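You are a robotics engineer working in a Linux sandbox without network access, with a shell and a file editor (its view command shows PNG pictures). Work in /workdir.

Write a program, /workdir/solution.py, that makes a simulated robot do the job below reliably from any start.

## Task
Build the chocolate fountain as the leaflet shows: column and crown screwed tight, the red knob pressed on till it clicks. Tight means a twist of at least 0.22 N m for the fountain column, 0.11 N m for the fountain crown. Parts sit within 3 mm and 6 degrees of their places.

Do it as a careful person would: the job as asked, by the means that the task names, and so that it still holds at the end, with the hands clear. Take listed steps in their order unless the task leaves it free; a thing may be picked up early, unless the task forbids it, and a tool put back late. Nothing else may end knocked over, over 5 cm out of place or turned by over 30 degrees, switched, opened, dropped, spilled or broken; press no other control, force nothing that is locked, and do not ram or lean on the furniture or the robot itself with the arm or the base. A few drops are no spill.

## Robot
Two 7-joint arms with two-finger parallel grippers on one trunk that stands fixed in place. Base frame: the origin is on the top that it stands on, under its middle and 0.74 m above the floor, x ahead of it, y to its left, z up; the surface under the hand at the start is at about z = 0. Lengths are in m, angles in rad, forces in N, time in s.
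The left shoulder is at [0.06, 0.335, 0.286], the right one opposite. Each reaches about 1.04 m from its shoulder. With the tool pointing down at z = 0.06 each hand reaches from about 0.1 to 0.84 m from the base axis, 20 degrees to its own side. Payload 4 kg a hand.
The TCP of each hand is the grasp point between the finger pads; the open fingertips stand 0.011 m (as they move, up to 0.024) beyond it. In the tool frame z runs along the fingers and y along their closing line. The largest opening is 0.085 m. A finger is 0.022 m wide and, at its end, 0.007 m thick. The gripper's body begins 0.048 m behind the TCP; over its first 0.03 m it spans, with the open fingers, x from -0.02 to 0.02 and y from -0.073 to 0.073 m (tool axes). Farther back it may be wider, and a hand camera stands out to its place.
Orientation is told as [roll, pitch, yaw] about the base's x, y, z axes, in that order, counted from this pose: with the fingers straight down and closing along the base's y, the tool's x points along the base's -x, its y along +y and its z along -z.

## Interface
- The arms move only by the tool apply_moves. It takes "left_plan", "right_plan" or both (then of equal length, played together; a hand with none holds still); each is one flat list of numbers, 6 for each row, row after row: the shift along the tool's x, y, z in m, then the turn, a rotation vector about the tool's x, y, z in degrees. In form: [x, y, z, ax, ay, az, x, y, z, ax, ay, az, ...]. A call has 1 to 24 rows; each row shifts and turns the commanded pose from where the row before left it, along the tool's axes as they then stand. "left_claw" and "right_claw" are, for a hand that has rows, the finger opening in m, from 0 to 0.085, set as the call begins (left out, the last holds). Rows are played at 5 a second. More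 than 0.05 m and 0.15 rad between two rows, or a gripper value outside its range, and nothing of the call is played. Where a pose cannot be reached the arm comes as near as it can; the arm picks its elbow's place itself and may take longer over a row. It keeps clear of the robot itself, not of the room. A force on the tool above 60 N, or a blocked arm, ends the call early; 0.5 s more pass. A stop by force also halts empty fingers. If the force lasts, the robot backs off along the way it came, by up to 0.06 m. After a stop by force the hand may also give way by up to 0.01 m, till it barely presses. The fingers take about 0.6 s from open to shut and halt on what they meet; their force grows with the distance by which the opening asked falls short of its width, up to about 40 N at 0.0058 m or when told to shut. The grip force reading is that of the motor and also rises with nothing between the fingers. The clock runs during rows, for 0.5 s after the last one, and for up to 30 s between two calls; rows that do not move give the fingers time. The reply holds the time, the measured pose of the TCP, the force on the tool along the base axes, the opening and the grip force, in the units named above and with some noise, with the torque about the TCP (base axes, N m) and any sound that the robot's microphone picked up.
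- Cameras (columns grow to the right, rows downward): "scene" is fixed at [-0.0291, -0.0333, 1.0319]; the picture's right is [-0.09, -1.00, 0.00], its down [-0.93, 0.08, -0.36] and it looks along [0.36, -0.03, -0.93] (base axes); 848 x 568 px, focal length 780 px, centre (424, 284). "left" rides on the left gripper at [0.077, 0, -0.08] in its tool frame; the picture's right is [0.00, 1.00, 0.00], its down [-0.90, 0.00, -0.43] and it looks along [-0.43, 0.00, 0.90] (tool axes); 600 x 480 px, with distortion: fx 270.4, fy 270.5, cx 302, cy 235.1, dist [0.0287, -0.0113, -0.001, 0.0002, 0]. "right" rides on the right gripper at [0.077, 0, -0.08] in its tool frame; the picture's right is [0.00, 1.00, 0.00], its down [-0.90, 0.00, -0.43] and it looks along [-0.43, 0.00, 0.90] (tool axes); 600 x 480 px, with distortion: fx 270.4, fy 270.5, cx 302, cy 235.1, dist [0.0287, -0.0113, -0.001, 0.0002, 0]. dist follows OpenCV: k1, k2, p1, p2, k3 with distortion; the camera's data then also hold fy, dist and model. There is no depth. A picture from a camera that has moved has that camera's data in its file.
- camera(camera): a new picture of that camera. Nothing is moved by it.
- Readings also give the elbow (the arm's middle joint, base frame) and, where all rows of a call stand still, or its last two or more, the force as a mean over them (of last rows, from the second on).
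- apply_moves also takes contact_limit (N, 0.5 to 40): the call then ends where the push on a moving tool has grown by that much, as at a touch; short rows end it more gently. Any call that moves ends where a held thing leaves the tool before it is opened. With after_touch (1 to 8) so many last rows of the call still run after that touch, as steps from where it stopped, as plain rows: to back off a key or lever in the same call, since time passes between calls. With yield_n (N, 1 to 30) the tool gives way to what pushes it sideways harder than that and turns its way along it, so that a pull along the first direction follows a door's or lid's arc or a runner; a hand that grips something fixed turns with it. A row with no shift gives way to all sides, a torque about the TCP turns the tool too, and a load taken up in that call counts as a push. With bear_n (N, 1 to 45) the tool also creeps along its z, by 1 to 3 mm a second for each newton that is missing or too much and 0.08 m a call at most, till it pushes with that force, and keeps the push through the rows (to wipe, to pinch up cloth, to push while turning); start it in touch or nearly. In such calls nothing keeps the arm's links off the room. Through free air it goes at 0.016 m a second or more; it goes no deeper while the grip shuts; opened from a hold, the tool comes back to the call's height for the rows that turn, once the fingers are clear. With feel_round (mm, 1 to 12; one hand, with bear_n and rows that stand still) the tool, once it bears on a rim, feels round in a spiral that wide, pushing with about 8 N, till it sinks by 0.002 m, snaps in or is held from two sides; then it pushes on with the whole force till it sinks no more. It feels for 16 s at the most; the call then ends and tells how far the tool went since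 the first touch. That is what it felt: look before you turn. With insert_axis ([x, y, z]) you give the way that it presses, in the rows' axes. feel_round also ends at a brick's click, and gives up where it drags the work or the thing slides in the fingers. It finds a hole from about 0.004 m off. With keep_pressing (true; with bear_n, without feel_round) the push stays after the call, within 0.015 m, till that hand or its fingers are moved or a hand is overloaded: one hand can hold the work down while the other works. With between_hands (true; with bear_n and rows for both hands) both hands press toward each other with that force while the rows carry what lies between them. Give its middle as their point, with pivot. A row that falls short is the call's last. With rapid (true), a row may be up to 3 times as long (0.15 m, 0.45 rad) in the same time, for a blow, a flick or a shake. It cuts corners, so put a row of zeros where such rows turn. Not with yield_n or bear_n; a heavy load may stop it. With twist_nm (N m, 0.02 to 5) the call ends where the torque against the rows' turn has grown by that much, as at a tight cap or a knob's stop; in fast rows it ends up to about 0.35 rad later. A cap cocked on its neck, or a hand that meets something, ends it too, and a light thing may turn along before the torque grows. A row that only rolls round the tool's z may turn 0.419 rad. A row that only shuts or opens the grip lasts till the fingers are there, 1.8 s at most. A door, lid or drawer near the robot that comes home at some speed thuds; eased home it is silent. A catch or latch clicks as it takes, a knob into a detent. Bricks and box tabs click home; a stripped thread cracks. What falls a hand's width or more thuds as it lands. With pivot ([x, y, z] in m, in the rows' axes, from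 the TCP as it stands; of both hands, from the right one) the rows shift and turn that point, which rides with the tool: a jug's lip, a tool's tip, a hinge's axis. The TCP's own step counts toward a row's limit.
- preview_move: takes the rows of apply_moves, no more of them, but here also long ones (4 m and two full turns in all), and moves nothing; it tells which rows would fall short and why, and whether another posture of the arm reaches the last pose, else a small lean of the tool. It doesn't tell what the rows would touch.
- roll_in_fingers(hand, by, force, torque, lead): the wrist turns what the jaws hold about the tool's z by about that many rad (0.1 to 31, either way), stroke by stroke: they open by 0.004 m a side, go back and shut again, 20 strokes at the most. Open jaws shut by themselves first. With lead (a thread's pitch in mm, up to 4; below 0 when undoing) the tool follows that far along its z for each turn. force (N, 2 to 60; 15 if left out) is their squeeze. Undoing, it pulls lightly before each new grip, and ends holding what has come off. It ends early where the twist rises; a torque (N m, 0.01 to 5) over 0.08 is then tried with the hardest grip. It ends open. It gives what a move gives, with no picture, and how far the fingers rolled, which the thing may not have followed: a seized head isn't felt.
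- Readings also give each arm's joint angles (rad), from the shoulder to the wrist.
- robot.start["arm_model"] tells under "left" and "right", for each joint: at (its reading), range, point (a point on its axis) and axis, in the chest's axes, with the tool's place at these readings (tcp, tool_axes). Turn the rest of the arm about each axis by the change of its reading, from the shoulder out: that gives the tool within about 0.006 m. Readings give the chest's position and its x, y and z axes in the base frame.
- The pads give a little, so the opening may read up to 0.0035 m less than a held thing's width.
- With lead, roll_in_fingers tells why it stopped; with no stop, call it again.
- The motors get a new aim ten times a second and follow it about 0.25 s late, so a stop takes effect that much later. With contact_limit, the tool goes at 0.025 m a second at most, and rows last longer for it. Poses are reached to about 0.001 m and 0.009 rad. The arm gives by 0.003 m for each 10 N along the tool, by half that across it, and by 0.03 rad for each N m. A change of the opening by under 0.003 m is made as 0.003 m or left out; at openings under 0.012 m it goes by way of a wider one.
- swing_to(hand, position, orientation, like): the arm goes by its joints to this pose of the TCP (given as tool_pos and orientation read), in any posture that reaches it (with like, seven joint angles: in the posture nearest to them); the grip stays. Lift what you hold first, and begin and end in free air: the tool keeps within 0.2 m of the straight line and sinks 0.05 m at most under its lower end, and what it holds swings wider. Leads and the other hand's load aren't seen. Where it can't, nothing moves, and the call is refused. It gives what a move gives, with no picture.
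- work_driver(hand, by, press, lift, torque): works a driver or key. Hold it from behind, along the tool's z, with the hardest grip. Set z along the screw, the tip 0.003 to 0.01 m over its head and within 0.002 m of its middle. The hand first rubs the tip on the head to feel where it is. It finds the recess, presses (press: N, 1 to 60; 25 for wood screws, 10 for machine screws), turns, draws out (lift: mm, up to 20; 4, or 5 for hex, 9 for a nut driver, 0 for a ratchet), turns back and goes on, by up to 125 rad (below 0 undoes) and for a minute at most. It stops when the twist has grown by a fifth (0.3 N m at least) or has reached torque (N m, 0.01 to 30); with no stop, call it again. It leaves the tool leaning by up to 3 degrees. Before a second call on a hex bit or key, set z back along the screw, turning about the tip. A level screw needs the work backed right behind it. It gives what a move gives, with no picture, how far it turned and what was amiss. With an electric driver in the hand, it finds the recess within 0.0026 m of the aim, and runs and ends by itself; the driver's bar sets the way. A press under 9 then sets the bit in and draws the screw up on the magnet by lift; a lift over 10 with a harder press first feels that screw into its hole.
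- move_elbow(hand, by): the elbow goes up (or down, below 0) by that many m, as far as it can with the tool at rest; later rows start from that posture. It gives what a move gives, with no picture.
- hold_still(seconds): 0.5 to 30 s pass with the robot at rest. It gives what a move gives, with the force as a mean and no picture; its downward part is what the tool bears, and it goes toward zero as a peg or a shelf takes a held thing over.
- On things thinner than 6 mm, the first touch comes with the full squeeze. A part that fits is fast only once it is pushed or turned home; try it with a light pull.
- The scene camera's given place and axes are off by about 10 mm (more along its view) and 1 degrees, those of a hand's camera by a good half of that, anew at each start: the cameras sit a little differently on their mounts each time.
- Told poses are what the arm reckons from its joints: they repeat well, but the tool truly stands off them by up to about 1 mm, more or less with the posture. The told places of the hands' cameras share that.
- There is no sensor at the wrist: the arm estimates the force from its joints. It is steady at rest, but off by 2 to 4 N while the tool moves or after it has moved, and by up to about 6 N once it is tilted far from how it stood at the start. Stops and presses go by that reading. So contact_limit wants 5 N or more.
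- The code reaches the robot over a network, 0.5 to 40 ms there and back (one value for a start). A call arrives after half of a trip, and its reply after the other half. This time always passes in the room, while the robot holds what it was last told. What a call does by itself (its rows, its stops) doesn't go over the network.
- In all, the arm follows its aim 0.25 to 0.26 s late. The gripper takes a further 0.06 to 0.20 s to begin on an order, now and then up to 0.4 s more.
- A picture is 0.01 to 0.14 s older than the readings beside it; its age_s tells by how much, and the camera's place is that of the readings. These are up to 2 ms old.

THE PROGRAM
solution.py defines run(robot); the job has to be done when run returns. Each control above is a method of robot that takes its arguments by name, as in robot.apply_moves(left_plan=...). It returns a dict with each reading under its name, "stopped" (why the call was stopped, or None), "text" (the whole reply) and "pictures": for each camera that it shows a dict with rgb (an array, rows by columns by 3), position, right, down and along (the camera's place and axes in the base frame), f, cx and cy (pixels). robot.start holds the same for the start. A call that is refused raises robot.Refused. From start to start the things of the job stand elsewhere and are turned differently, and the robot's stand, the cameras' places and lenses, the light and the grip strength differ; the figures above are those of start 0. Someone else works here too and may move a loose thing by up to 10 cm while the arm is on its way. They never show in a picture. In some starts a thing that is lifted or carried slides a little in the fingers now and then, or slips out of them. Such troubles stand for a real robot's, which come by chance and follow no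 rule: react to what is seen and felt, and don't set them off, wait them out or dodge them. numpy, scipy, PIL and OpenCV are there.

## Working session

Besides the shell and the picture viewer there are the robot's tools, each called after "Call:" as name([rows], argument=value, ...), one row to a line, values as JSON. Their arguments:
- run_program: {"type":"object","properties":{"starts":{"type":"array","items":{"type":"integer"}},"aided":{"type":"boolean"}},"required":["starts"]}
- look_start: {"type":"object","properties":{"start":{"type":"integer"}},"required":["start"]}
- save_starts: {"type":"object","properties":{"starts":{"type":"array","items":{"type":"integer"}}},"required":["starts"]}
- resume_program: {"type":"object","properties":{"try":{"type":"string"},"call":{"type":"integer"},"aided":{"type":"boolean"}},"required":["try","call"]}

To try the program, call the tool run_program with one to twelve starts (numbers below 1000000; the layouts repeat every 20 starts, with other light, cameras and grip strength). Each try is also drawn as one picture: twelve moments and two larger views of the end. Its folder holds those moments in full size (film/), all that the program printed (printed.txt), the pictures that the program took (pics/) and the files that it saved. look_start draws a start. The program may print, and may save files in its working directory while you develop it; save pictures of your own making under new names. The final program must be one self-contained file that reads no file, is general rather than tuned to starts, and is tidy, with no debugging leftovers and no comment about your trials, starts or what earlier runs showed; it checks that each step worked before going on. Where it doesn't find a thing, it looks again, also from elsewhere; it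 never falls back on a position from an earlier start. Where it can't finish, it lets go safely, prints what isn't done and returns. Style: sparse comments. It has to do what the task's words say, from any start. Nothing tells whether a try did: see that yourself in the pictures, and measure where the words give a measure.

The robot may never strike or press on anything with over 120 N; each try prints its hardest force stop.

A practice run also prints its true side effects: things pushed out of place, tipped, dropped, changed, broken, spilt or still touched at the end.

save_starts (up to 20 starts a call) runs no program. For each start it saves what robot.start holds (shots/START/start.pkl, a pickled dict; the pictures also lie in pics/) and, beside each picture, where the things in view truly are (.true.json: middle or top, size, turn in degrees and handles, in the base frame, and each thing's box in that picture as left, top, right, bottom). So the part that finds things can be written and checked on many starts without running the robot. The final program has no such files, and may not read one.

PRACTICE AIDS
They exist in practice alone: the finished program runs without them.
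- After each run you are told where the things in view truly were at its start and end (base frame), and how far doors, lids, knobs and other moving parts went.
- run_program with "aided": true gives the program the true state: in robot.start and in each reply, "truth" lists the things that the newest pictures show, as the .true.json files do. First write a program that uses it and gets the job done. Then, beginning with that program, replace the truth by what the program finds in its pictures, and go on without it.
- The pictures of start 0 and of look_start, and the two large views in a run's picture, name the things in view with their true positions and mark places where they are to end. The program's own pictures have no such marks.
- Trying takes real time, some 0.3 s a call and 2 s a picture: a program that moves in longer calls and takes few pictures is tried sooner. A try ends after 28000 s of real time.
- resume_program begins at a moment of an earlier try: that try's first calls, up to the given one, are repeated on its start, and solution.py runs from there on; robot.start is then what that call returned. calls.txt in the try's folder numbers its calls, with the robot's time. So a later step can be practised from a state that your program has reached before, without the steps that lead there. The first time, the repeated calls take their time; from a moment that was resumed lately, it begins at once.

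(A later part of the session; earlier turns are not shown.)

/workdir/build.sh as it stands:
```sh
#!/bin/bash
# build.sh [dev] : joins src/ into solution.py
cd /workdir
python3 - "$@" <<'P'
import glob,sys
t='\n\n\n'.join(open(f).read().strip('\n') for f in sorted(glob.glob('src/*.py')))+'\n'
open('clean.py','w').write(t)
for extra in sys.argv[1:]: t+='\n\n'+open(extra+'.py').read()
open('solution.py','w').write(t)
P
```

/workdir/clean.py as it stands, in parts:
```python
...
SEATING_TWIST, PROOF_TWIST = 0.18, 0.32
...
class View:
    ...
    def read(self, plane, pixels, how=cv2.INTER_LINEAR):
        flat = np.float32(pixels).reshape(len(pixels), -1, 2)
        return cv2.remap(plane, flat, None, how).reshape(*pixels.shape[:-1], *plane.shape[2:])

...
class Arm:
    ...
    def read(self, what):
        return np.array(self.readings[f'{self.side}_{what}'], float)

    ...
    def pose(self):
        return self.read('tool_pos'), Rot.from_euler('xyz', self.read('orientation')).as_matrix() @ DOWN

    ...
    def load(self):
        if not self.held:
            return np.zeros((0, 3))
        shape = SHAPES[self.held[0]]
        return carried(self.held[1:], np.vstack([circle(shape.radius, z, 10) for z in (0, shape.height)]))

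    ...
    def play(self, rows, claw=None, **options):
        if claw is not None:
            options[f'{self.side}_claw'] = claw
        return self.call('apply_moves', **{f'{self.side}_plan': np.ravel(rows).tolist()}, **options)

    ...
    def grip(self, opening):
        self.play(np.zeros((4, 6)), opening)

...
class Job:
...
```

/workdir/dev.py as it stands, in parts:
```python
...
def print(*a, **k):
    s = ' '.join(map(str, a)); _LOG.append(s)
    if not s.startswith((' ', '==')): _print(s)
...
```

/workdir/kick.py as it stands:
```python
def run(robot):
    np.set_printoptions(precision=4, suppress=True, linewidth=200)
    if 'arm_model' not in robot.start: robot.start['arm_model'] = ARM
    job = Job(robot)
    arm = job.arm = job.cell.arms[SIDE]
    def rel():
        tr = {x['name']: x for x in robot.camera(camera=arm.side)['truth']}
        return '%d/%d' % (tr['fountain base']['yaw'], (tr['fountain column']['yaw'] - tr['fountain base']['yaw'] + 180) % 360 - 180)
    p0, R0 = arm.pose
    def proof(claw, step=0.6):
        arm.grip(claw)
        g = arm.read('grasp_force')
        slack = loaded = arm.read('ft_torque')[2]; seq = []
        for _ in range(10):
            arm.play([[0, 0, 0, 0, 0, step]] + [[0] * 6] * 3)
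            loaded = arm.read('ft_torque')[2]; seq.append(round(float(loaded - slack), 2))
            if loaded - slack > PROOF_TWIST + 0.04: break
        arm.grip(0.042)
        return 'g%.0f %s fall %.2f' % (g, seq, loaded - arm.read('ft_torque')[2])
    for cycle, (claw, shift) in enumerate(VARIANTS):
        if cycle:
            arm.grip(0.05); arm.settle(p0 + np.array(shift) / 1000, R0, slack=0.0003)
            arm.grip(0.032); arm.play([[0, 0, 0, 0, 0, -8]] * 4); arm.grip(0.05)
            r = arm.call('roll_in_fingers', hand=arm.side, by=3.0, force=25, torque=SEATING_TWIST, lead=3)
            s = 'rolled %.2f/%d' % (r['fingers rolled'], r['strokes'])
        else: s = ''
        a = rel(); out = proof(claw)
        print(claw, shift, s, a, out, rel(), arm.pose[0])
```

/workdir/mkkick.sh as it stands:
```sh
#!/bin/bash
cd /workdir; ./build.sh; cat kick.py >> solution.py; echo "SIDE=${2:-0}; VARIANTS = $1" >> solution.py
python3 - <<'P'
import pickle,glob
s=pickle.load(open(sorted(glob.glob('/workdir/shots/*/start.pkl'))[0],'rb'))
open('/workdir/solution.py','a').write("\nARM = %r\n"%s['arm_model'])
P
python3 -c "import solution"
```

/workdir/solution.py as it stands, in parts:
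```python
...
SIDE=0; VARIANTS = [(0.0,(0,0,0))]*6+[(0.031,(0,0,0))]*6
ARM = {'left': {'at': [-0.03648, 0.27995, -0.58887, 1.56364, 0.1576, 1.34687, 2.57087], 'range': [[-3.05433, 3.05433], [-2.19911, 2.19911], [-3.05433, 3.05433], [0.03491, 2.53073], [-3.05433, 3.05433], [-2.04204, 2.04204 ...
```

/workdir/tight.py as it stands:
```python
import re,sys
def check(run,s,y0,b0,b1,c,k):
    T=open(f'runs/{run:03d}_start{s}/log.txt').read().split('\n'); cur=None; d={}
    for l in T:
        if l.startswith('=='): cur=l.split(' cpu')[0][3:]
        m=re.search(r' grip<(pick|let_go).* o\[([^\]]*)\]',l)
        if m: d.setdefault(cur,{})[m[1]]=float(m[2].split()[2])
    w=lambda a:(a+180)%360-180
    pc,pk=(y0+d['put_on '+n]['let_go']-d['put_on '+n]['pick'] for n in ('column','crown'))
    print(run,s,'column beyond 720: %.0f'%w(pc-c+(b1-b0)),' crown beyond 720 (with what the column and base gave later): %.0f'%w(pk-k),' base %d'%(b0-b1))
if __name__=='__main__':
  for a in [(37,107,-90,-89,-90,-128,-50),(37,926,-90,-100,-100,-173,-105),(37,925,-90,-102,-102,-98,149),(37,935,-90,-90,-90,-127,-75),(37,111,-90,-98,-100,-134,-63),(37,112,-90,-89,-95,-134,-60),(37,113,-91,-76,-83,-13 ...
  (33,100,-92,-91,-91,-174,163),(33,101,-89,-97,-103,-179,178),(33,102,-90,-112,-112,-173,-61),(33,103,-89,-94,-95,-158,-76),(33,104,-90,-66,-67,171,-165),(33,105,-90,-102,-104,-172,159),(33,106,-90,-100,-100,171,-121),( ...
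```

Call:
resume_program(try="047_start200", call=118, aided=true)

```text
start 200: the program ran to its end; ended at 674 s after 217 calls; force stops 0; side effects: none; picture: runs/052_start200/film.png
truly, at the start (base frame, m): fountain base middle [0.412, -0.098, 0.042], turned -91.0 degrees; fountain basin middle [0.404, 0.218, 0.021], turned -92.0 degrees; fountain auger middle [0.329, 0.07, 0.097], turned -92.0 degrees; large fountain tier middle [0.432, -0.391, 0.02], turned -91.0 degrees; middle fountain tier middle [0.303, -0.265, 0.02], turned -91.0 degrees; small fountain tier middle [0.287, -0.41, 0.02], turned -91.0 degrees; fountain column middle [0.439, 0.066, 0.079], turned -92.0 degrees; fountain crown middle [0.263, 0.262, 0.019], turned -92.0 degrees; auger knob middle [0.259, 0.162, 0.016], turned -92.0 degrees; leaflet middle [0.644, -0.198, 0.133], turned -89.0 degrees; basin tray middle [0.363, 0.174, 0.017], turned -92.0 degrees; tier tray middle [0.372, -0.336, 0.006], turned -91.0 degrees
truly, at the end (base frame, m): fountain base middle [0.412, -0.098, 0.042], turned -95.0 degrees; fountain basin middle [0.412, -0.098, 0.072], turned 55.0 degrees; fountain auger middle [0.329, 0.07, 0.097], turned -92.0 degrees; large fountain tier middle [0.432, -0.391, 0.02], turned -91.0 degrees; middle fountain tier middle [0.303, -0.265, 0.02], turned -91.0 degrees; small fountain tier middle [0.287, -0.41, 0.02], turned -91.0 degrees; fountain column middle [0.412, -0.098, 0.133], turned -179.0 degrees; fountain crown middle [0.263, 0.262, 0.019], turned -92.0 degrees; auger knob middle [0.259, 0.162, 0.016], turned -92.0 degrees; leaflet middle [0.644, -0.198, 0.133], turned -89.0 degrees; tier tray middle [0.372, -0.336,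 0.006], turned -91.0 degrees; basin tray middle [0.363, 0.174, 0.017], turned -92.0 degrees
0.0 (0, 0, 0)  -93/-79 g35 [0.11, 0.01, 0.21, 0.03, 0.31, 0.25, 0.34, 0.12, 0.22, 0.29] fall 0.21 -93/-82 [ 0.4121 -0.0986  0.2035]
0.0 (0, 0, 0) rolled 1.34/4 -95/-84 g35 [0.01, 0.31, 0.71] fall 0.60 -95/-84 [ 0.4124 -0.0971  0.2031]
0.0 (0, 0, 0) rolled 0.00/2 -95/-84 g35 [0.35, 0.63] fall 0.61 -95/-84 [ 0.4134 -0.0988  0.2034]
0.0 (0, 0, 0) rolled 0.00/2 -95/-84 g35 [0.1, 0.29, 0.03, 0.35, 0.22, 0.38] fall 0.52 -95/-84 [ 0.4127 -0.0984  0.2032]
0.0 (0, 0, 0) rolled 0.00/2 -95/-84 g34 [0.11, 0.36, 0.38] fall 0.58 -95/-84 [ 0.4122 -0.0982  0.2039]
0.0 (0, 0, 0) rolled 0.00/2 -95/-84 g35 [0.34, 0.61] fall 0.43 -95/-84 [ 0.4126 -0.0984  0.2036]
0.031 (0, 0, 0) rolled 0.00/2 -95/-84 g17 [0.28, 0.36, 0.31, 0.21, 0.21, 0.26, 0.29, 0.23, 0.23, 0.24] fall 0.27 -95/-84 [ 0.4118 -0.0979  0.2031]
0.031 (0, 0, 0) rolled 0.00/2 -95/-84 g18 [0.32, 0.34, 0.38] fall 0.26 -95/-84 [ 0.4119 -0.0981  0.2028]
0.031 (0, 0, 0) rolled 0.00/2 -95/-84 g18 [0.18, 0.28, 0.33, 0.22, 0.25, 0.24, 0.17, 0.07, 0.08, 0.14] fall 0.25 -95/-84 [ 0.4119 -0.0978  0.2037]
0.031 (0, 0, 0) rolled 0.00/2 -95/-84 g17 [0.24, 0.29, 0.29, 0.3, 0.28, 0.32, 0.24, 0.19, 0.19, 0.24] fall 0.30 -95/-84 [ 0.413  -0.099   0.2042]
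0.031 (0, 0, 0) rolled 0.00/2 -95/-84 g18 [0.18, 0.16, 0.15, 0.25, 0.2, 0.23, 0.26, 0.21, 0.17, 0.22] fall 0.26 -95/-84 [ 0.4126 -0.0984  0.203 ]
0.031 (0, 0, 0) rolled 0.00/2 -95/-84 g17 [0.2, 0.22, 0.19, 0.24, 0.27, 0.28, 0.25, 0.24, 0.23, 0.16] fall 0.24 -95/-84 [ 0.4122 -0.0984  0.2035]
```

```bash
cd /workdir && python3 - <<'E'
t=open('kick.py').read()
t=t.replace("arm.grip(0.032); arm.play([[0, 0, 0, 0, 0, -8]] * 4); arm.grip(0.05)","arm.grip(0.0); arm.play([[0, 0, 0, 0, 0, -7]] * 4); arm.grip(0.05); u = rel()")
t=t.replace("s = 'rolled %.2f/%d' % (r['fingers rolled'], r['strokes'])","s = '%s rolled %.2f/%d' % (u, r['fingers rolled'], r['strokes'])")
open('kick.py','w').write(t)
E
./mkkick.sh "[(0.0,(0,0,0))]*8+[(0.0,(0,1,0))]*4+[(0.0,(1,0,0))]*4+[(0.0,(-1,0,0))]*4"
```

```text
(no output)
```

Call:
resume_program(try="047_start200", call=118, aided=true)

```text
start 200: the program ran to its end; ended at 852 s after 326 calls; force stops 0; side effects: none; picture: runs/053_start200/film.png
truly, at the start (base frame, m): fountain base middle [0.412, -0.098, 0.042], turned -91.0 degrees; fountain basin middle [0.404, 0.218, 0.021], turned -92.0 degrees; fountain auger middle [0.329, 0.07, 0.097], turned -92.0 degrees; large fountain tier middle [0.432, -0.391, 0.02], turned -91.0 degrees; middle fountain tier middle [0.303, -0.265, 0.02], turned -91.0 degrees; small fountain tier middle [0.287, -0.41, 0.02], turned -91.0 degrees; fountain column middle [0.439, 0.066, 0.079], turned -92.0 degrees; fountain crown middle [0.263, 0.262, 0.019], turned -92.0 degrees; auger knob middle [0.259, 0.162, 0.016], turned -92.0 degrees; leaflet middle [0.644, -0.198, 0.133], turned -89.0 degrees; basin tray middle [0.363, 0.174, 0.017], turned -92.0 degrees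; tier tray middle [0.372, -0.336, 0.006], turned -91.0 degrees
truly, at the end (base frame, m): fountain base middle [0.411, -0.098, 0.042], turned -59.0 degrees; fountain basin middle [0.412, -0.098, 0.072], turned 97.0 degrees; fountain auger middle [0.329, 0.07, 0.097], turned -92.0 degrees; large fountain tier middle [0.432, -0.391, 0.02], turned -91.0 degrees; middle fountain tier middle [0.303, -0.265, 0.02], turned -91.0 degrees; small fountain tier middle [0.287, -0.41, 0.02], turned -91.0 degrees; fountain column middle [0.411, -0.098, 0.133], turned -143.0 degrees; fountain crown middle [0.263, 0.262, 0.019], turned -92.0 degrees; auger knob middle [0.259, 0.162, 0.016], turned -92.0 degrees; leaflet middle [0.644, -0.198, 0.133], turned -89.0 degrees; tier tray middle [0.372, -0.336, 0.006], turned -91.0 degrees; basin tray middle [0.363, 0.174, 0.017], turned -92.0 degrees
0.0 (0, 0, 0)  -93/-79 g35 [0.11, 0.01, 0.21, 0.03, 0.31, 0.25, 0.34, 0.12, 0.22, 0.29] fall 0.21 -93/-82 [ 0.4121 -0.0986  0.2035]
0.0 (0, 0, 0) -95/-4 rolled 1.22/3 -95/-84 g34 [-0.3, -0.16, -0.09, 0.24, 0.22, 0.33, 0.4] fall 0.55 -95/-84 [ 0.4119 -0.0992  0.203 ]
0.0 (0, 0, 0) -95/-83 rolled 0.00/2 -95/-83 g35 [0.17, 0.45] fall 0.40 -95/-84 [ 0.412  -0.0986  0.2034]
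0.0 (0, 0, 0) -90/-84 rolled 0.00/2 -90/-84 g35 [0.26, 0.42] fall 0.46 -90/-84 [ 0.4127 -0.098   0.203 ]
0.0 (0, 0, 0) -85/-84 rolled 0.02/2 -85/-84 g35 [0.25, 0.26, 0.32, 0.35, 0.39] fall 0.34 -85/-84 [ 0.4117 -0.0985  0.2041]
0.0 (0, 0, 0) -82/-84 rolled 0.02/2 -82/-84 g35 [0.42] fall 0.27 -82/-84 [ 0.4118 -0.0987  0.2032]
0.0 (0, 0, 0) -78/-83 rolled 0.00/2 -79/-83 g35 [0.28, 0.46] fall 0.44 -79/-83 [ 0.4133 -0.0992  0.2041]
0.0 (0, 0, 0) -70/-83 rolled 0.00/2 -70/-83 g34 [0.16, 0.4] fall 0.37 -70/-83 [ 0.4131 -0.0989  0.2046]
0.0 (0, 1, 0) -65/-84 rolled 0.00/2 -65/-84 g35 [0.31, 0.33, 0.31, 0.31, 0.31, 0.32, 0.35, 0.32, 0.33, 0.31] fall 0.14 -65/-84 [ 0.4123 -0.0983  0.2031]
0.0 (0, 1, 0) -61/-84 rolled 0.04/2 -61/-82 g35 [0.32, 0.36, 0.38] fall 0.25 -61/-82 [ 0.4124 -0.0981  0.2032]
0.0 (0, 1, 0) -61/-55 rolled 0.37/2 -61/-84 g35 [0.21, 0.51] fall 0.43 -61/-84 [ 0.4125 -0.0981  0.2037]
0.0 (0, 1, 0) -61/-57 rolled 0.37/2 -61/-83 g35 [0.22, 0.32, 0.42] fall 0.35 -61/-83 [ 0.4124 -0.0981  0.2037]
0.0 (1, 0, 0) -61/-57 rolled 0.37/2 -61/-83 g35 [0.04, 0.26, 0.27, 0.3, 0.34, 0.42] fall 0.52 -61/-83 [ 0.413  -0.0997  0.2028]
0.0 (1, 0, 0) -61/-56 rolled 0.37/2 -61/-84 g35 [0.14, 0.39] fall 0.36 -61/-84 [ 0.4132 -0.0994  0.2036]
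0.0 (1, 0, 0) -61/-57 rolled 0.37/2 -61/-84 g35 [0.33, 0.52] fall 0.41 -62/-83 [ 0.4128 -0.0993  0.2031]
0.0 (1, 0, 0) -60/-58 rolled 0.37/2 -61/-82 g35 [0.26, 0.27, 0.21, 0.4] fall 0.52 -61/-82 [ 0.4133 -0.0992  0.2027]
0.0 (-1, 0, 0) -61/-56 rolled 0.37/2 -61/-83 g35 [0.38] fall 0.44 -61/-83 [ 0.4125 -0.0981  0.2028]
0.0 (-1, 0, 0) -61/-57 rolled 0.38/2 -61/-83 g35 [0.17, 0.35, 0.39] fall 0.45 -61/-83 [ 0.4124 -0.0978  0.2037]
0.0 (-1, 0, 0) -60/-57 rolled 0.37/2 -61/-83 g35 [0.27, 0.52] fall 0.34 -61/-83 [ 0.4119 -0.0977  0.2034]
0.0 (-1, 0, 0) -59/-59 rolled 0.37/2 -59/-84 g35 [0.35, 0.56] fall 0.37 -59/-84 [ 0.4112 -0.099   0.2035]
```

```bash
cd /workdir && cat runs/053_start200/printed.txt
```

```text
0.0 (0, 0, 0)  -93/-79 g35 [0.11, 0.01, 0.21, 0.03, 0.31, 0.25, 0.34, 0.12, 0.22, 0.29] fall 0.21 -93/-82 [ 0.4121 -0.0986  0.2035]
0.0 (0, 0, 0) -95/-4 rolled 1.22/3 -95/-84 g34 [-0.3, -0.16, -0.09, 0.24, 0.22, 0.33, 0.4] fall 0.55 -95/-84 [ 0.4119 -0.0992  0.203 ]
0.0 (0, 0, 0) -95/-83 rolled 0.00/2 -95/-83 g35 [0.17, 0.45] fall 0.40 -95/-84 [ 0.412  -0.0986  0.2034]
0.0 (0, 0, 0) -90/-84 rolled 0.00/2 -90/-84 g35 [0.26, 0.42] fall 0.46 -90/-84 [ 0.4127 -0.098   0.203 ]
0.0 (0, 0, 0) -85/-84 rolled 0.02/2 -85/-84 g35 [0.25, 0.26, 0.32, 0.35, 0.39] fall 0.34 -85/-84 [ 0.4117 -0.0985  0.2041]
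0.0 (0, 0, 0) -82/-84 rolled 0.02/2 -82/-84 g35 [0.42] fall 0.27 -82/-84 [ 0.4118 -0.0987  0.2032]
0.0 (0, 0, 0) -78/-83 rolled 0.00/2 -79/-83 g35 [0.28, 0.46] fall 0.44 -79/-83 [ 0.4133 -0.0992  0.2041]
0.0 (0, 0, 0) -70/-83 rolled 0.00/2 -70/-83 g34 [0.16, 0.4] fall 0.37 -70/-83 [ 0.4131 -0.0989  0.2046]
0.0 (0, 1, 0) -65/-84 rolled 0.00/2 -65/-84 g35 [0.31, 0.33, 0.31, 0.31, 0.31, 0.32, 0.35, 0.32, 0.33, 0.31] fall 0.14 -65/-84 [ 0.4123 -0.0983  0.2031]
0.0 (0, 1, 0) -61/-84 rolled 0.04/2 -61/-82 g35 [0.32, 0.36, 0.38] fall 0.25 -61/-82 [ 0.4124 -0.0981  0.2032]
0.0 (0, 1, 0) -61/-55 rolled 0.37/2 -61/-84 g35 [0.21, 0.51] fall 0.43 -61/-84 [ 0.4125 -0.0981  0.2037]
0.0 (0, 1, 0) -61/-57 rolled 0.37/2 -61/-83 g35 [0.22, 0.32, 0.42] fall 0.35 -61/-83 [ 0.4124 -0.0981  0.2037]
0.0 (1, 0, 0) -61/-57 rolled 0.37/2 -61/-83 g35 [0.04, 0.26, 0.27, 0.3, 0.34, 0.42] fall 0.52 -61/-83 [ 0.413  -0.0997  0.2028]
0.0 (1, 0, 0) -61/-56 rolled 0.37/2 -61/-84 g35 [0.14, 0.39] fall 0.36 -61/-84 [ 0.4132 -0.0994  0.2036]
0.0 (1, 0, 0) -61/-57 rolled 0.37/2 -61/-84 g35 [0.33, 0.52] fall 0.41 -62/-83 [ 0.4128 -0.0993  0.2031]
0.0 (1, 0, 0) -60/-58 rolled 0.37/2 -61/-82 g35 [0.26, 0.27, 0.21, 0.4] fall 0.52 -61/-82 [ 0.4133 -0.0992  0.2027]
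0.0 (-1, 0, 0) -61/-56 rolled 0.37/2 -61/-83 g35 [0.38] fall 0.44 -61/-83 [ 0.4125 -0.0981  0.2028]
0.0 (-1, 0, 0) -61/-57 rolled 0.38/2 -61/-83 g35 [0.17, 0.35, 0.39] fall 0.45 -61/-83 [ 0.4124 -0.0978  0.2037]
0.0 (-1, 0, 0) -60/-57 rolled 0.37/2 -61/-83 g35 [0.27, 0.52] fall 0.34 -61/-83 [ 0.4119 -0.0977  0.2034]
0.0 (-1, 0, 0) -59/-59 rolled 0.37/2 -59/-84 g35 [0.35, 0.56] fall 0.37 -59/-84 [ 0.4112 -0.099   0.2035]
```

```bash
cd /workdir && ./build.sh && md5sum solution.py && ls runs/047_start201/pics | head -8; ls runs/047_start201/pics | wc -l; cat runs/047_start201/pics/$(ls runs/047_start201/pics | grep json | sed -n 20p); echo; python3 tight.py
```

```text
28d178c2c8d4ab8e826c98956939eed2  solution.py
000_left.json
000_left.png
000_right.json
000_right.png
000_scene.json
000_scene.png
009_right.json
009_right.png
148
{"position": [0.2753, -0.1847, 0.2035], "right": [-0.8072, -0.4659, -0.3626], "down": [-0.5864, 0.7033, 0.4018], "along": [0.0678, 0.5369, -0.8409], "f": 270.4, "cx": 302.0, "cy": 235.1, "fy": 270.5, "dist": [0.0287, -0.0113, -0.001, 0.0002, 0], "model": "radial", "age_s": 0.023}
37 107 column beyond 720: 7  crown beyond 720 (with what the column and base gave later): -10  base 1
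37 926 column beyond 720: 8  crown beyond 720 (with what the column and base gave later): 0  base 0
37 925 column beyond 720: 8  crown beyond 720 (with what the column and base gave later): 1  base 0
37 935 column beyond 720: 7  crown beyond 720 (with what the column and base gave later): 0  base 0
37 111 column beyond 720: 12  crown beyond 720 (with what the column and base gave later): 2  base 2
37 112 column beyond 720: 8  crown beyond 720 (with what the column and base gave later): 0  base 6
37 113 column beyond 720: 7  crown beyond 720 (with what the column and base gave later): 2  base 7
37 114 column beyond 720: 9  crown beyond 720 (with what the column and base gave later): 1  base 0
33 100 column beyond 720: 7  crown beyond 720 (with what the column and base gave later): 0  base 0
33 101 column beyond 720: 9  crown beyond 720 (with what the column and base gave later): 3  base 6
33 102 column beyond 720: 8  crown beyond 720 (with what the column and base gave later): 1  base 0
33 103 column beyond 720: 8  crown beyond 720 (with what the column and base gave later): 2  base 1
33 104 column beyond 720: 8  crown beyond 720 (with what the column and base gave later): 0  base 1
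33 105 column beyond 720: 5  crown beyond 720 (with what the column and base gave later): 6  base 2
33 106 column beyond 720: 9  crown beyond 720 (with what the column and base gave later): 1  base 0
33 108 column beyond 720: 8  crown beyond 720 (with what the column and base gave later): -2  base 0
33 109 column beyond 720: 7  crown beyond 720 (with what the column and base gave later): -1  base 0
```

```bash
cd /workdir && cat > tight2.py <<'E'
import glob, json, numpy as np
M=np.array([[0,1,0],[-0.9,0,-0.43],[-0.43,0,0.9]]); M/=np.linalg.norm(M,axis=1,keepdims=True)
def poses(run,s):
    out=[]
    for f in sorted(glob.glob(f'runs/{run:03d}_start{s}/pics/*.json')):
        if '000_' in f or 'scene' in f: continue
        j=json.load(open(f)); R=np.c_[j['right'],j['down'],j['along']]@M
        out.append((np.array(j['position'])-R@[0.077,0,-0.08], np.degrees(np.arctan2(R[1,1],R[0,1])), R))
    return out
w=lambda a:(a+180)%360-180
def check(run,s,col,crown,base,y0,b0,b1,c,k):
    P=poses(run,s); res=[]
    for xy,z,zf in ((col,0.16,0.22),(crown,0.05,0.25)):
        i=max(n for n,(p,_,R) in enumerate(P) if np.hypot(*(p[:2]-xy))<0.015 and p[2]<z)
        j=next(n for n in range(i+1,len(P)) if np.hypot(*(P[n][0][:2]-base))<0.015 and P[n][0][2]<zf)
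        res.append(y0+P[j][1]-P[i][1])
    print(run,s,'column beyond 720: %.0f'%w(res[0]-c+(b1-b0)),' crown beyond 720: %.0f'%w(res[1]-k),' base turned %d'%(b0-b1))
if __name__=='__main__':
  for a in [(200,(.439,.066),(.263,.262),(.412,-.098),-92,-91,-95,-177,151),(201,(.436,.116),(.251,.304),(.35,-.051),-89,-97,-99,-176,178),
   (202,(.405,.16),(.222,.35),(.314,-.007),-90,-112,-113,-131,-64),(203,(.397,.212),(.212,.4),(.347,.018),-89,-94,-94,-127,-75),
   (204,(.455,.11),(.272,.3),(.326,-.052),-90,-66,-67,172,-165),(205,(.455,.06),(.272,.25),(.395,-.117),-90,-102,-102,-113,148),
   (206,(.405,.21),(.222,.4),(.282,.037),-90,-100,-99,-173,-105),(207,(.405,.16),(.222,.35),(.301,-.031),-90,-89,-89,-125,-61),
   (208,(.375,.066),(.204,.267),(.298,-.098),-94,-105,-105,-132,-65),(209,(.449,.125),(.261,.31),(.388,-.052),-89,-105,-105,-156,165)]: check(47,*a)
E
python3 tight2.py
```

```text
47 200 column beyond 720: 7  crown beyond 720: -3  base turned 4
47 201 column beyond 720: 10  crown beyond 720: 3  base turned 2
47 202 column beyond 720: 10  crown beyond 720: 4  base turned 1
47 203 column beyond 720: 8  crown beyond 720: 1  base turned 0
47 204 column beyond 720: 7  crown beyond 720: 0  base turned 1
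47 205 column beyond 720: 8  crown beyond 720: 2  base turned 0
47 206 column beyond 720: 9  crown beyond 720: 0  base turned -1
47 207 column beyond 720: 5  crown beyond 720: 1  base turned 0
47 208 column beyond 720: 8  crown beyond 720: 1  base turned 0
47 209 column beyond 720: 7  crown beyond 720: 1  base turned 0
```

Call:
run_program(starts=[210,211,212,213,214,215,216,217,218,219])

```text
start 210: the program ran to its end; ended at 826 s after 430 calls; force stops 0; side effects: none; picture: runs/054_start210/film.png
truly, at the start (base frame, m): fountain base middle [0.396, -0.126, 0.042], turned -92.0 degrees; fountain basin middle [0.402, 0.165, 0.021], turned -91.0 degrees; fountain auger middle [0.33, 0.016, 0.097], turned -91.0 degrees; large fountain tier middle [0.433, -0.468, 0.02], turned -89.0 degrees; middle fountain tier middle [0.302, -0.344, 0.02], turned -89.0 degrees; small fountain tier middle [0.288, -0.489, 0.02], turned -89.0 degrees; fountain column middle [0.44, 0.015, 0.079], turned -91.0 degrees; fountain crown middle [0.259, 0.207, 0.019], turned -91.0 degrees; auger knob middle [0.258, 0.107, 0.016], turned -91.0 degrees; tier tray middle [0.373, -0.413, 0.006], turned -89.0 degrees; leaflet middle [0.649, -0.149, 0.133], turned -90.0 degrees; basin tray middle [0.361, 0.121, 0.017], turned -91.0 degrees; checked tea towel middle [0.658, -0.647, 0.023], its own corners [[0.548, -0.588, 0.001], [0.614, -0.737, 0.001], [0.705, -0.783, 0.019], [0.664, -0.487, 0.001]], 23% lying open
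truly, at the end (base frame, m): fountain base middle [0.396, -0.126, 0.042], turned -92.0 degrees; fountain basin middle [0.397, -0.126, 0.072], turned 58.0 degrees; fountain auger middle [0.396, -0.126, 0.163], turned -101.0 degrees; large fountain tier middle [0.396, -0.126, 0.096], turned 116.0 degrees; middle fountain tier middle [0.396, -0.127, 0.131], turned -107.0 degrees; small fountain tier middle [0.396, -0.126, 0.166], turned -59.0 degrees; fountain column middle [0.396, -0.126, 0.133], turned 173.0 degrees; fountain crown middle [0.396, -0.126, 0.213], turned -121.0 degrees; auger knob middle [0.396, -0.126, 0.255], turned -135.0 degrees
While trying to put on the auger: the auger slipped from the fingers.
While trying to put on the large tier: the large tier slipped from the fingers.
The fountain is built.

start 211: the program ran to its end; ended at 663 s after 367 calls; force stops 0; side effects: none; picture: runs/054_start211/film.png
truly, at the start (base frame, m): fountain base middle [0.363, -0.007, 0.042], turned -98.0 degrees; fountain basin middle [0.365, 0.31, 0.021], turned -90.0 degrees; fountain auger middle [0.295, 0.16, 0.097], turned -90.0 degrees; large fountain tier middle [0.357, -0.342, 0.02], turned -91.0 degrees; middle fountain tier middle [0.229, -0.214, 0.02], turned -91.0 degrees; small fountain tier middle [0.211, -0.359, 0.02], turned -91.0 degrees; fountain column middle [0.405, 0.16, 0.079], turned -90.0 degrees; fountain crown middle [0.222, 0.35, 0.019], turned -90.0 degrees; auger knob middle [0.222, 0.25, 0.016], turned -90.0 degrees; leaflet middle [0.59, -0.005, 0.133], turned -90.0 degrees; basin tray middle [0.325, 0.265, 0.017], turned -90.0 degrees; tier tray middle [0.298, -0.286, 0.006], turned -91.0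 degrees
truly, at the end (base frame, m): fountain base middle [0.363, -0.007, 0.042], turned -98.0 degrees; fountain basin middle [0.364, -0.006, 0.072], turned 93.0 degrees; fountain auger middle [0.363, -0.007, 0.163], turned -150.0 degrees; large fountain tier middle [0.363, -0.007, 0.096], turned -87.0 degrees; middle fountain tier middle [0.364, -0.007, 0.131], turned -136.0 degrees; small fountain tier middle [0.364, -0.006, 0.166], turned -91.0 degrees; fountain column middle [0.363, -0.007, 0.133], turned -127.0 degrees; fountain crown middle [0.363, -0.007, 0.213], turned -66.0 degrees; auger knob middle [0.363, -0.007, 0.255], turned 0.0 degrees
While trying to put on the basin: the basin has been moved.
The fountain is built.

start 212: the program ran to its end; ended at 752 s after 428 calls; force stops 0; side effects: none; picture: runs/054_start212/film.png
truly, at the start (base frame, m): fountain base middle [0.345, -0.03, 0.042], turned -89.0 degrees; fountain basin middle [0.365, 0.31, 0.021], turned -90.0 degrees; fountain auger middle [0.295, 0.16, 0.097], turned -90.0 degrees; large fountain tier middle [0.357, -0.349, 0.02], turned -98.0 degrees; middle fountain tier middle [0.246, -0.207, 0.02], turned -98.0 degrees; small fountain tier middle [0.211, -0.349, 0.02], turned -98.0 degrees; fountain column middle [0.405, 0.16, 0.079], turned -90.0 degrees; fountain crown middle [0.222, 0.35, 0.019], turned -90.0 degrees; auger knob middle [0.222, 0.25, 0.016], turned -90.0 degrees; leaflet middle [0.592, 0.005, 0.133], turned -92.0 degrees; basin tray middle [0.325, 0.265, 0.017], turned -90.0 degrees; tier tray middle [0.306, -0.286, 0.006], turned -98.0 degrees
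truly, at the end (base frame, m): fountain base middle [0.344, -0.038, 0.042], turned -104.0 degrees; fountain basin middle [0.344, -0.039, 0.072], turned -132.0 degrees; fountain auger middle [0.344, -0.038, 0.163], turned -149.0 degrees; large fountain tier middle [0.344, -0.038, 0.096], turned -87.0 degrees; middle fountain tier middle [0.344, -0.038, 0.131], turned -134.0 degrees; small fountain tier middle [0.345, -0.038, 0.166], turned -102.0 degrees; fountain column middle [0.344, -0.038, 0.133], turned -142.0 degrees; fountain crown middle [0.344, -0.038, 0.213], turned -63.0 degrees; auger knob middle [0.344, -0.038, 0.255], turned -14.0 degrees
While trying to screw the column tight: the column is not tight yet.
While trying to put on the knob: the knob has been moved.
The fountain is built.

start 213: the program ran to its end; ended at 648 s after 346 calls; force stops 0; side effects: none; picture: runs/054_start213/film.png
truly, at the start (base frame, m): fountain base middle [0.28, -0.003, 0.042], turned -76.0 degrees; fountain basin middle [0.36, 0.316, 0.021], turned -91.0 degrees; fountain auger middle [0.288, 0.167, 0.097], turned -91.0 degrees; large fountain tier middle [0.36, -0.355, 0.02], turned -99.0 degrees; middle fountain tier middle [0.251, -0.212, 0.02], turned -99.0 degrees; small fountain tier middle [0.214, -0.353, 0.02], turned -99.0 degrees; fountain column middle [0.398, 0.166, 0.079], turned -91.0 degrees; fountain crown middle [0.217, 0.358, 0.019], turned -91.0 degrees; auger knob middle [0.216, 0.258, 0.016], turned -91.0 degrees; basin tray middle [0.319, 0.272, 0.017], turned -91.0 degrees; leaflet middle [0.593, -0.047, 0.133], turned -90.0 degrees; tier tray middle [0.309, -0.292, 0.006], turned -99.0 degrees
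truly, at the end (base frame, m): fountain base middle [0.28, -0.003, 0.042], turned -76.0 degrees; fountain basin middle [0.28, -0.004, 0.072], turned -151.0 degrees; fountain auger middle [0.28, -0.003, 0.163], turned -136.0 degrees; large fountain tier middle [0.281, -0.003, 0.096], turned -72.0 degrees; middle fountain tier middle [0.28, -0.004, 0.131], turned -117.0 degrees; small fountain tier middle [0.28, -0.004, 0.166], turned -87.0 degrees; fountain column middle [0.28, -0.003, 0.133], turned -131.0 degrees; fountain crown middle [0.28, -0.003, 0.213], turned -63.0 degrees; auger knob middle [0.28, -0.003, 0.255], turned -16.0 degrees
The fountain is built.

start 214: the program ran to its end; ended at 679 s after 364 calls; force stops 0; side effects: none; picture: runs/054_start214/film.png
truly, at the start (base frame, m): fountain base middle [0.408, -0.036, 0.042], turned -93.0 degrees; fountain basin middle [0.369, 0.27, 0.021], turned -93.0 degrees; fountain auger middle [0.29, 0.125, 0.097], turned -93.0 degrees; large fountain tier middle [0.38, -0.397, 0.02], turned -75.0 degrees; middle fountain tier middle [0.222, -0.311, 0.02], turned -75.0 degrees; small fountain tier middle [0.246, -0.454, 0.02], turned -75.0 degrees; fountain column middle [0.4, 0.118, 0.079], turned -93.0 degrees; fountain crown middle [0.229, 0.319, 0.019], turned -93.0 degrees; auger knob middle [0.223, 0.219, 0.016], turned -93.0 degrees; basin tray middle [0.327, 0.228, 0.017], turned -93.0 degrees; leaflet middle [0.641, -0.024, 0.133], turned -91.0 degrees; tier tray middle [0.308, -0.36, 0.006], turned -75.0 degrees
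truly, at the end (base frame, m): fountain base middle [0.408, -0.036, 0.042], turned -94.0 degrees; fountain basin middle [0.408, -0.036, 0.072], turned 83.0 degrees; fountain auger middle [0.408, -0.036, 0.163], turned -123.0 degrees; large fountain tier middle [0.408, -0.037, 0.096], turned -60.0 degrees; middle fountain tier middle [0.408, -0.037, 0.131], turned -105.0 degrees; small fountain tier middle [0.408, -0.036, 0.166], turned -45.0 degrees; fountain column middle [0.408, -0.036, 0.133], turned -116.0 degrees; fountain crown middle [0.408, -0.036, 0.213], turned -49.0 degrees; auger knob middle [0.408, -0.036, 0.255], turned -3.0 degrees
The fountain is built.

start 215: the program ran to its end; ended at 697 s after 389 calls; force stops 0; side effects: none; picture: runs/054_start215/film.png
truly, at the start (base frame, m): fountain base middle [0.343, 0.031, 0.042], turned -90.0 degrees; fountain basin middle [0.365, 0.36, 0.021], turned -90.0 degrees; fountain auger middle [0.295, 0.21, 0.097], turned -90.0 degrees; large fountain tier middle [0.38, -0.277, 0.02], turned -94.0 degrees; middle fountain tier middle [0.258, -0.145, 0.02], turned -94.0 degrees; small fountain tier middle [0.234, -0.288, 0.02], turned -94.0 degrees; fountain column middle [0.405, 0.21, 0.079], turned -90.0 degrees; fountain crown middle [0.222, 0.4, 0.019], turned -90.0 degrees; auger knob middle [0.222, 0.3, 0.016], turned -90.0 degrees; basin tray middle [0.325, 0.315, 0.017], turned -90.0 degrees; leaflet middle [0.59, 0.045, 0.133], turned -90.0 degrees; tier tray middle [0.324, -0.219, 0.006], turned -94.0 degrees
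truly, at the end (base frame, m): fountain base middle [0.343, 0.031, 0.042], turned -90.0 degrees; fountain basin middle [0.342, 0.032, 0.072], turned 165.0 degrees; fountain auger middle [0.343, 0.031, 0.163], turned -150.0 degrees; large fountain tier middle [0.343, 0.032, 0.096], turned -94.0 degrees; middle fountain tier middle [0.343, 0.032, 0.131], turned -125.0 degrees; small fountain tier middle [0.343, 0.031, 0.166], turned -109.0 degrees; fountain column middle [0.343, 0.031, 0.133], turned -127.0 degrees; fountain crown middle [0.343, 0.031, 0.213], turned -68.0 degrees; auger knob middle [0.343, 0.031, 0.255], turned -75.0 degrees
While trying to put on the middle tier: the middle tier slipped from the fingers.
While trying to put on the crown: the crown has been moved.
The fountain is built.

start 216: the program ran to its end; ended at 712 s after 392 calls; force stops 0; side effects: none; picture: runs/054_start216/film.png
truly, at the start (base frame, m): fountain base middle [0.385, -0.072, 0.042], turned -83.0 degrees; fountain basin middle [0.415, 0.26, 0.021], turned -90.0 degrees; fountain auger middle [0.345, 0.11, 0.097], turned -90.0 degrees; large fountain tier middle [0.381, -0.421, 0.02], turned -106.0 degrees; middle fountain tier middle [0.29, -0.264, 0.02], turned -106.0 degrees; small fountain tier middle [0.236, -0.4, 0.02], turned -106.0 degrees; fountain column middle [0.455, 0.11, 0.079], turned -90.0 degrees; fountain crown middle [0.272, 0.3, 0.019], turned -90.0 degrees; auger knob middle [0.272, 0.2, 0.016], turned -90.0 degrees; basin tray middle [0.375, 0.215, 0.017], turned -90.0 degrees; leaflet middle [0.641, -0.041, 0.133], turned -91.0 degrees; tier tray middle [0.338, -0.351, 0.006], turned -106.0 degrees
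truly, at the end (base frame, m): fountain base middle [0.385, -0.071, 0.042], turned -83.0 degrees; fountain basin middle [0.386, -0.071, 0.072], turned 75.0 degrees; fountain auger middle [0.385, -0.071, 0.163], turned -75.0 degrees; large fountain tier middle [0.385, -0.071, 0.096], turned -92.0 degrees; middle fountain tier middle [0.385, -0.071, 0.131], turned -135.0 degrees; small fountain tier middle [0.386, -0.072, 0.166], turned -89.0 degrees; fountain column middle [0.385, -0.071, 0.133], turned -160.0 degrees; fountain crown middle [0.385, -0.071, 0.213], turned 149.0 degrees; auger knob middle [0.385, -0.071, 0.255], turned 0.0 degrees
While trying to put on the column: the column slipped from the fingers.
The fountain is built.

start 217: the program ran to its end; ended at 770 s after 418 calls; force stops 0; side effects: none; picture: runs/054_start217/film.png
truly, at the start (base frame, m): fountain base middle [0.347, -0.073, 0.042], turned -94.0 degrees; fountain basin middle [0.415, 0.26, 0.021], turned -90.0 degrees; fountain auger middle [0.345, 0.11, 0.097], turned -90.0 degrees; large fountain tier middle [0.382, -0.376, 0.02], turned -85.0 degrees; middle fountain tier middle [0.242, -0.262, 0.02], turned -85.0 degrees; small fountain tier middle [0.239, -0.408, 0.02], turned -85.0 degrees; fountain column middle [0.455, 0.11, 0.079], turned -90.0 degrees; fountain crown middle [0.272, 0.3, 0.019], turned -90.0 degrees; auger knob middle [0.272, 0.2, 0.016], turned -90.0 degrees; basin tray middle [0.375, 0.215, 0.017], turned -90.0 degrees; leaflet middle [0.643, 0.005, 0.133], turned -90.0 degrees; tier tray middle [0.318, -0.326, 0.006], turned -85.0 degrees
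truly, at the end (base frame, m): fountain base middle [0.347, -0.072, 0.042], turned -96.0 degrees; fountain basin middle [0.347, -0.072, 0.072], turned 78.0 degrees; fountain auger middle [0.347, -0.072, 0.163], turned -150.0 degrees; large fountain tier middle [0.347, -0.072, 0.096], turned -86.0 degrees; middle fountain tier middle [0.347, -0.072, 0.131], turned -101.0 degrees; small fountain tier middle [0.347, -0.072, 0.166], turned -41.0 degrees; fountain column middle [0.347, -0.072, 0.133], turned -159.0 degrees; fountain crown middle [0.347, -0.072, 0.213], turned 166.0 degrees; auger knob middle [0.347, -0.072, 0.255], turned 0.0 degrees
While trying to screw the column tight: the column is not tight yet.
The fountain is built.

start 218: the program ran to its end; ended at 658 s after 346 calls; force stops 0; side effects: none; picture: runs/054_start218/film.png
truly, at the start (base frame, m): fountain base middle [0.4, -0.034, 0.042], turned -98.0 degrees; fountain basin middle [0.415, 0.26, 0.021], turned -90.0 degrees; fountain auger middle [0.345, 0.11, 0.097], turned -90.0 degrees; large fountain tier middle [0.436, -0.38, 0.02], turned -91.0 degrees; middle fountain tier middle [0.309, -0.251, 0.02], turned -91.0 degrees; small fountain tier middle [0.291, -0.396, 0.02], turned -91.0 degrees; fountain column middle [0.455, 0.11, 0.079], turned -90.0 degrees; fountain crown middle [0.272, 0.3, 0.019], turned -90.0 degrees; auger knob middle [0.272, 0.2, 0.016], turned -90.0 degrees; basin tray middle [0.375, 0.215, 0.017], turned -90.0 degrees; leaflet middle [0.65, -0.04, 0.133], turned -90.0 degrees; tier tray middle [0.377, -0.323, 0.006], turned -91.0 degrees
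truly, at the end (base frame, m): fountain base middle [0.4, -0.034, 0.042], turned -99.0 degrees; fountain basin middle [0.401, -0.034, 0.072], turned 75.0 degrees; fountain auger middle [0.401, -0.034, 0.163], turned -165.0 degrees; large fountain tier middle [0.401, -0.034, 0.096], turned -77.0 degrees; middle fountain tier middle [0.4, -0.034, 0.131], turned -108.0 degrees; small fountain tier middle [0.401, -0.033, 0.166], turned -64.0 degrees; fountain column middle [0.4, -0.034, 0.133], turned -173.0 degrees; fountain crown middle [0.4, -0.034, 0.213], turned 164.0 degrees; auger knob middle [0.401, -0.034, 0.255], turned 0.0 degrees
The fountain is built.

start 219: the program ran to its end; ended at 646 s after 339 calls; force stops 0; side effects: none; picture: runs/054_start219/film.png
truly, at the start (base frame, m): fountain base middle [0.365, -0.055, 0.042], turned -107.0 degrees; fountain basin middle [0.415, 0.26, 0.021], turned -90.0 degrees; fountain auger middle [0.345, 0.11, 0.097], turned -90.0 degrees; large fountain tier middle [0.428, -0.376, 0.02], turned -91.0 degrees; middle fountain tier middle [0.3, -0.249, 0.02], turned -91.0 degrees; small fountain tier middle [0.282, -0.393, 0.02], turned -91.0 degrees; fountain column middle [0.455, 0.11, 0.079], turned -90.0 degrees; fountain crown middle [0.272, 0.3, 0.019], turned -90.0 degrees; auger knob middle [0.272, 0.2, 0.016], turned -90.0 degrees; basin tray middle [0.375, 0.215, 0.017], turned -90.0 degrees; leaflet middle [0.642, -0.01, 0.133], turned -88.0 degrees; tier tray middle [0.369, -0.32, 0.006], turned -91.0 degrees
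truly, at the end (base frame, m): fountain base middle [0.365, -0.055, 0.042], turned -107.0 degrees; fountain basin middle [0.366, -0.055, 0.072], turned 75.0 degrees; fountain auger middle [0.365, -0.055, 0.163], turned -150.0 degrees; large fountain tier middle [0.365, -0.055, 0.096], turned -76.0 degrees; middle fountain tier middle [0.365, -0.056, 0.131], turned -106.0 degrees; small fountain tier middle [0.366, -0.056, 0.166], turned -63.0 degrees; fountain column middle [0.365, -0.055, 0.133], turned -170.0 degrees; fountain crown middle [0.365, -0.055, 0.213], turned 165.0 degrees; auger knob middle [0.365, -0.055, 0.255], turned 0.0 degrees
The fountain is built.
```

```bash
cd /workdir && for s in 212 217; do echo == $s; awk '{if ($4!=p) {if (p) print first, t, p, n; first=$1; t=$2; n=0}; p=$4; n++} END {print first,t,p,n}' runs/054_start$s/calls.txt | awk '$1>85 && ($3=="roll_in_fingers" || $4>4)'; done
```

```text
== 212
103 208.7 roll_in_fingers 1
108 225.4 roll_in_fingers 1
111 240.7 roll_in_fingers 1
114 258.9 roll_in_fingers 1
115 260.6 apply_moves 50
172 352.6 roll_in_fingers 1
173 354.3 apply_moves 14
204 392.5 apply_moves 7
259 478.2 apply_moves 5
352 616.3 roll_in_fingers 1
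353 620.3 apply_moves 5
358 634.0 roll_in_fingers 1
361 649.3 roll_in_fingers 1
365 668.0 roll_in_fingers 1
366 669.9 apply_moves 8
422 739.1 apply_moves 6
== 217
103 212.0 roll_in_fingers 1
107 228.1 roll_in_fingers 1
110 243.5 roll_in_fingers 1
113 262.0 roll_in_fingers 1
114 263.6 apply_moves 50
171 353.2 roll_in_fingers 1
172 354.9 apply_moves 10
199 388.6 apply_moves 9
348 639.3 roll_in_fingers 1
351 654.7 roll_in_fingers 1
352 658.6 apply_moves 5
357 672.1 roll_in_fingers 1
360 689.9 roll_in_fingers 1
361 691.6 apply_moves 14
386 723.4 apply_moves 5
412 756.2 apply_moves 6
```

View /workdir/runs/054_start212/film.png

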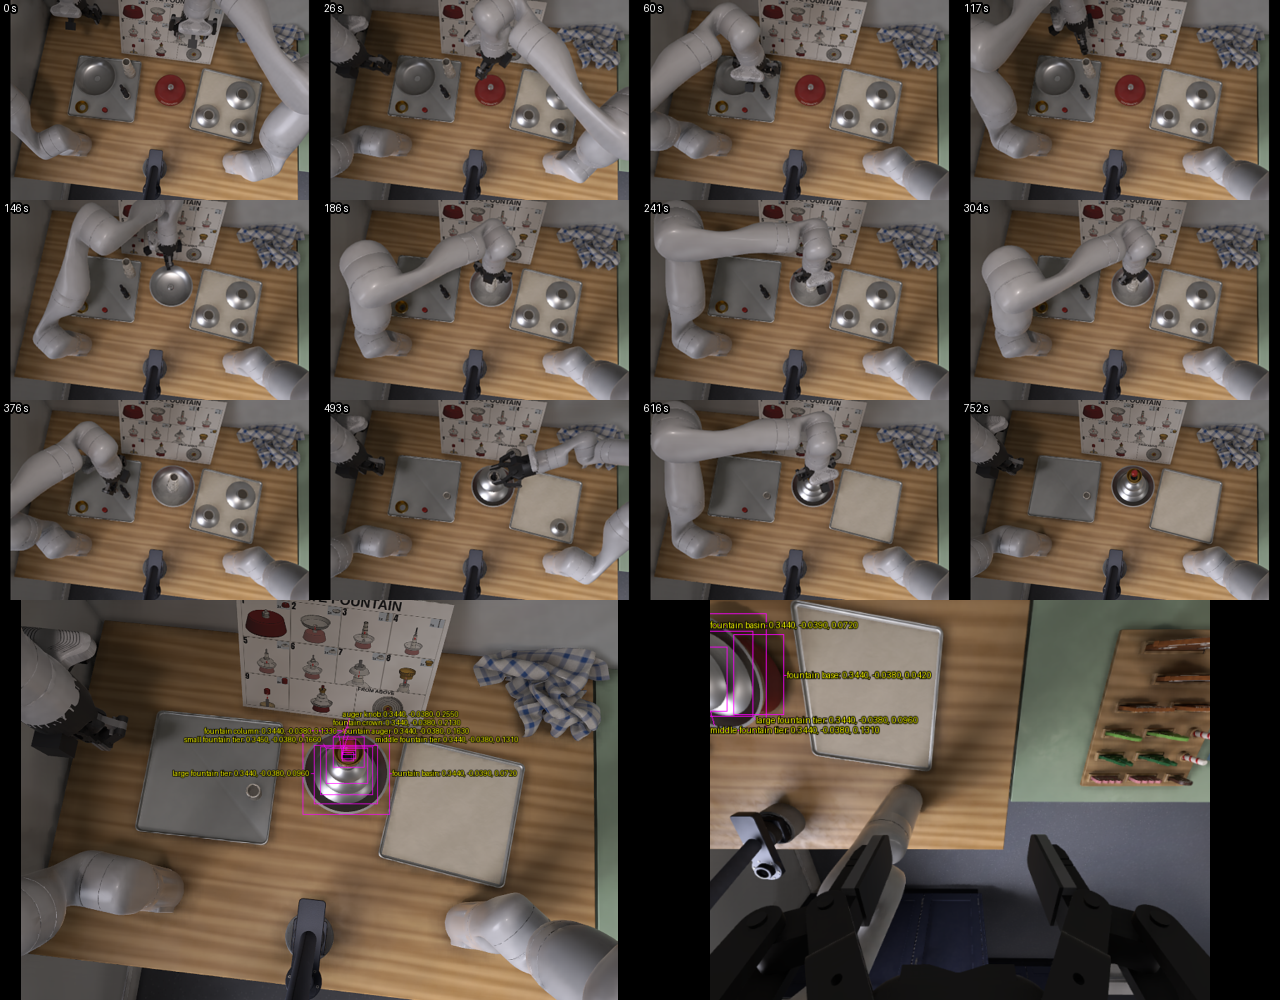

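```bash
cd /workdir && cat > kick.py <<'E'
def run(robot):
    np.set_printoptions(precision=4, suppress=True, linewidth=200)
    if 'arm_model' not in robot.start: robot.start['arm_model'] = ARM
    job = Job(robot)
    arm = job.arm = job.cell.arms[SIDE]
    def rel():
        tr = {x['name']: x for x in robot.camera(camera=arm.side)['truth']}
        b, c = tr['fountain base'], tr['fountain column']
        return 'base %s %d tilt %d, col rel %d z %.3f' % (b['centre'][:2], b['yaw'], b['tilt'], (c['yaw'] - b['yaw'] + 180) % 360 - 180, c['centre'][2])
    print([l for l in robot.start['text'].split(chr(10)) if not l.startswith(('left','right','chest'))], arm.pose[0], rel())
    def proof(claw, step=0.6):
        arm.grip(claw)
        g, f = arm.read('grasp_force'), arm.read('wrist_force')
        slack = loaded = arm.read('ft_torque')[2]; seq = []
        for _ in range(10):
            arm.play([[0, 0, 0, 0, 0, step]] + [[0] * 6] * 3)
            loaded = arm.read('ft_torque')[2]; seq.append(round(float(loaded - slack), 2))
            if loaded - slack > PROOF_TWIST + 0.04: break
        f2 = arm.read('wrist_force')
        arm.grip(0.042)
        return 'g%.0f F%s %s F%s fall %.2f' % (g, f, seq, f2, loaded - arm.read('ft_torque')[2])
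    for k in range(4):
        print(proof(0.0), rel(), arm.pose[0])
E
./mkkick.sh "[]" 1
```

```text
(no output)
```

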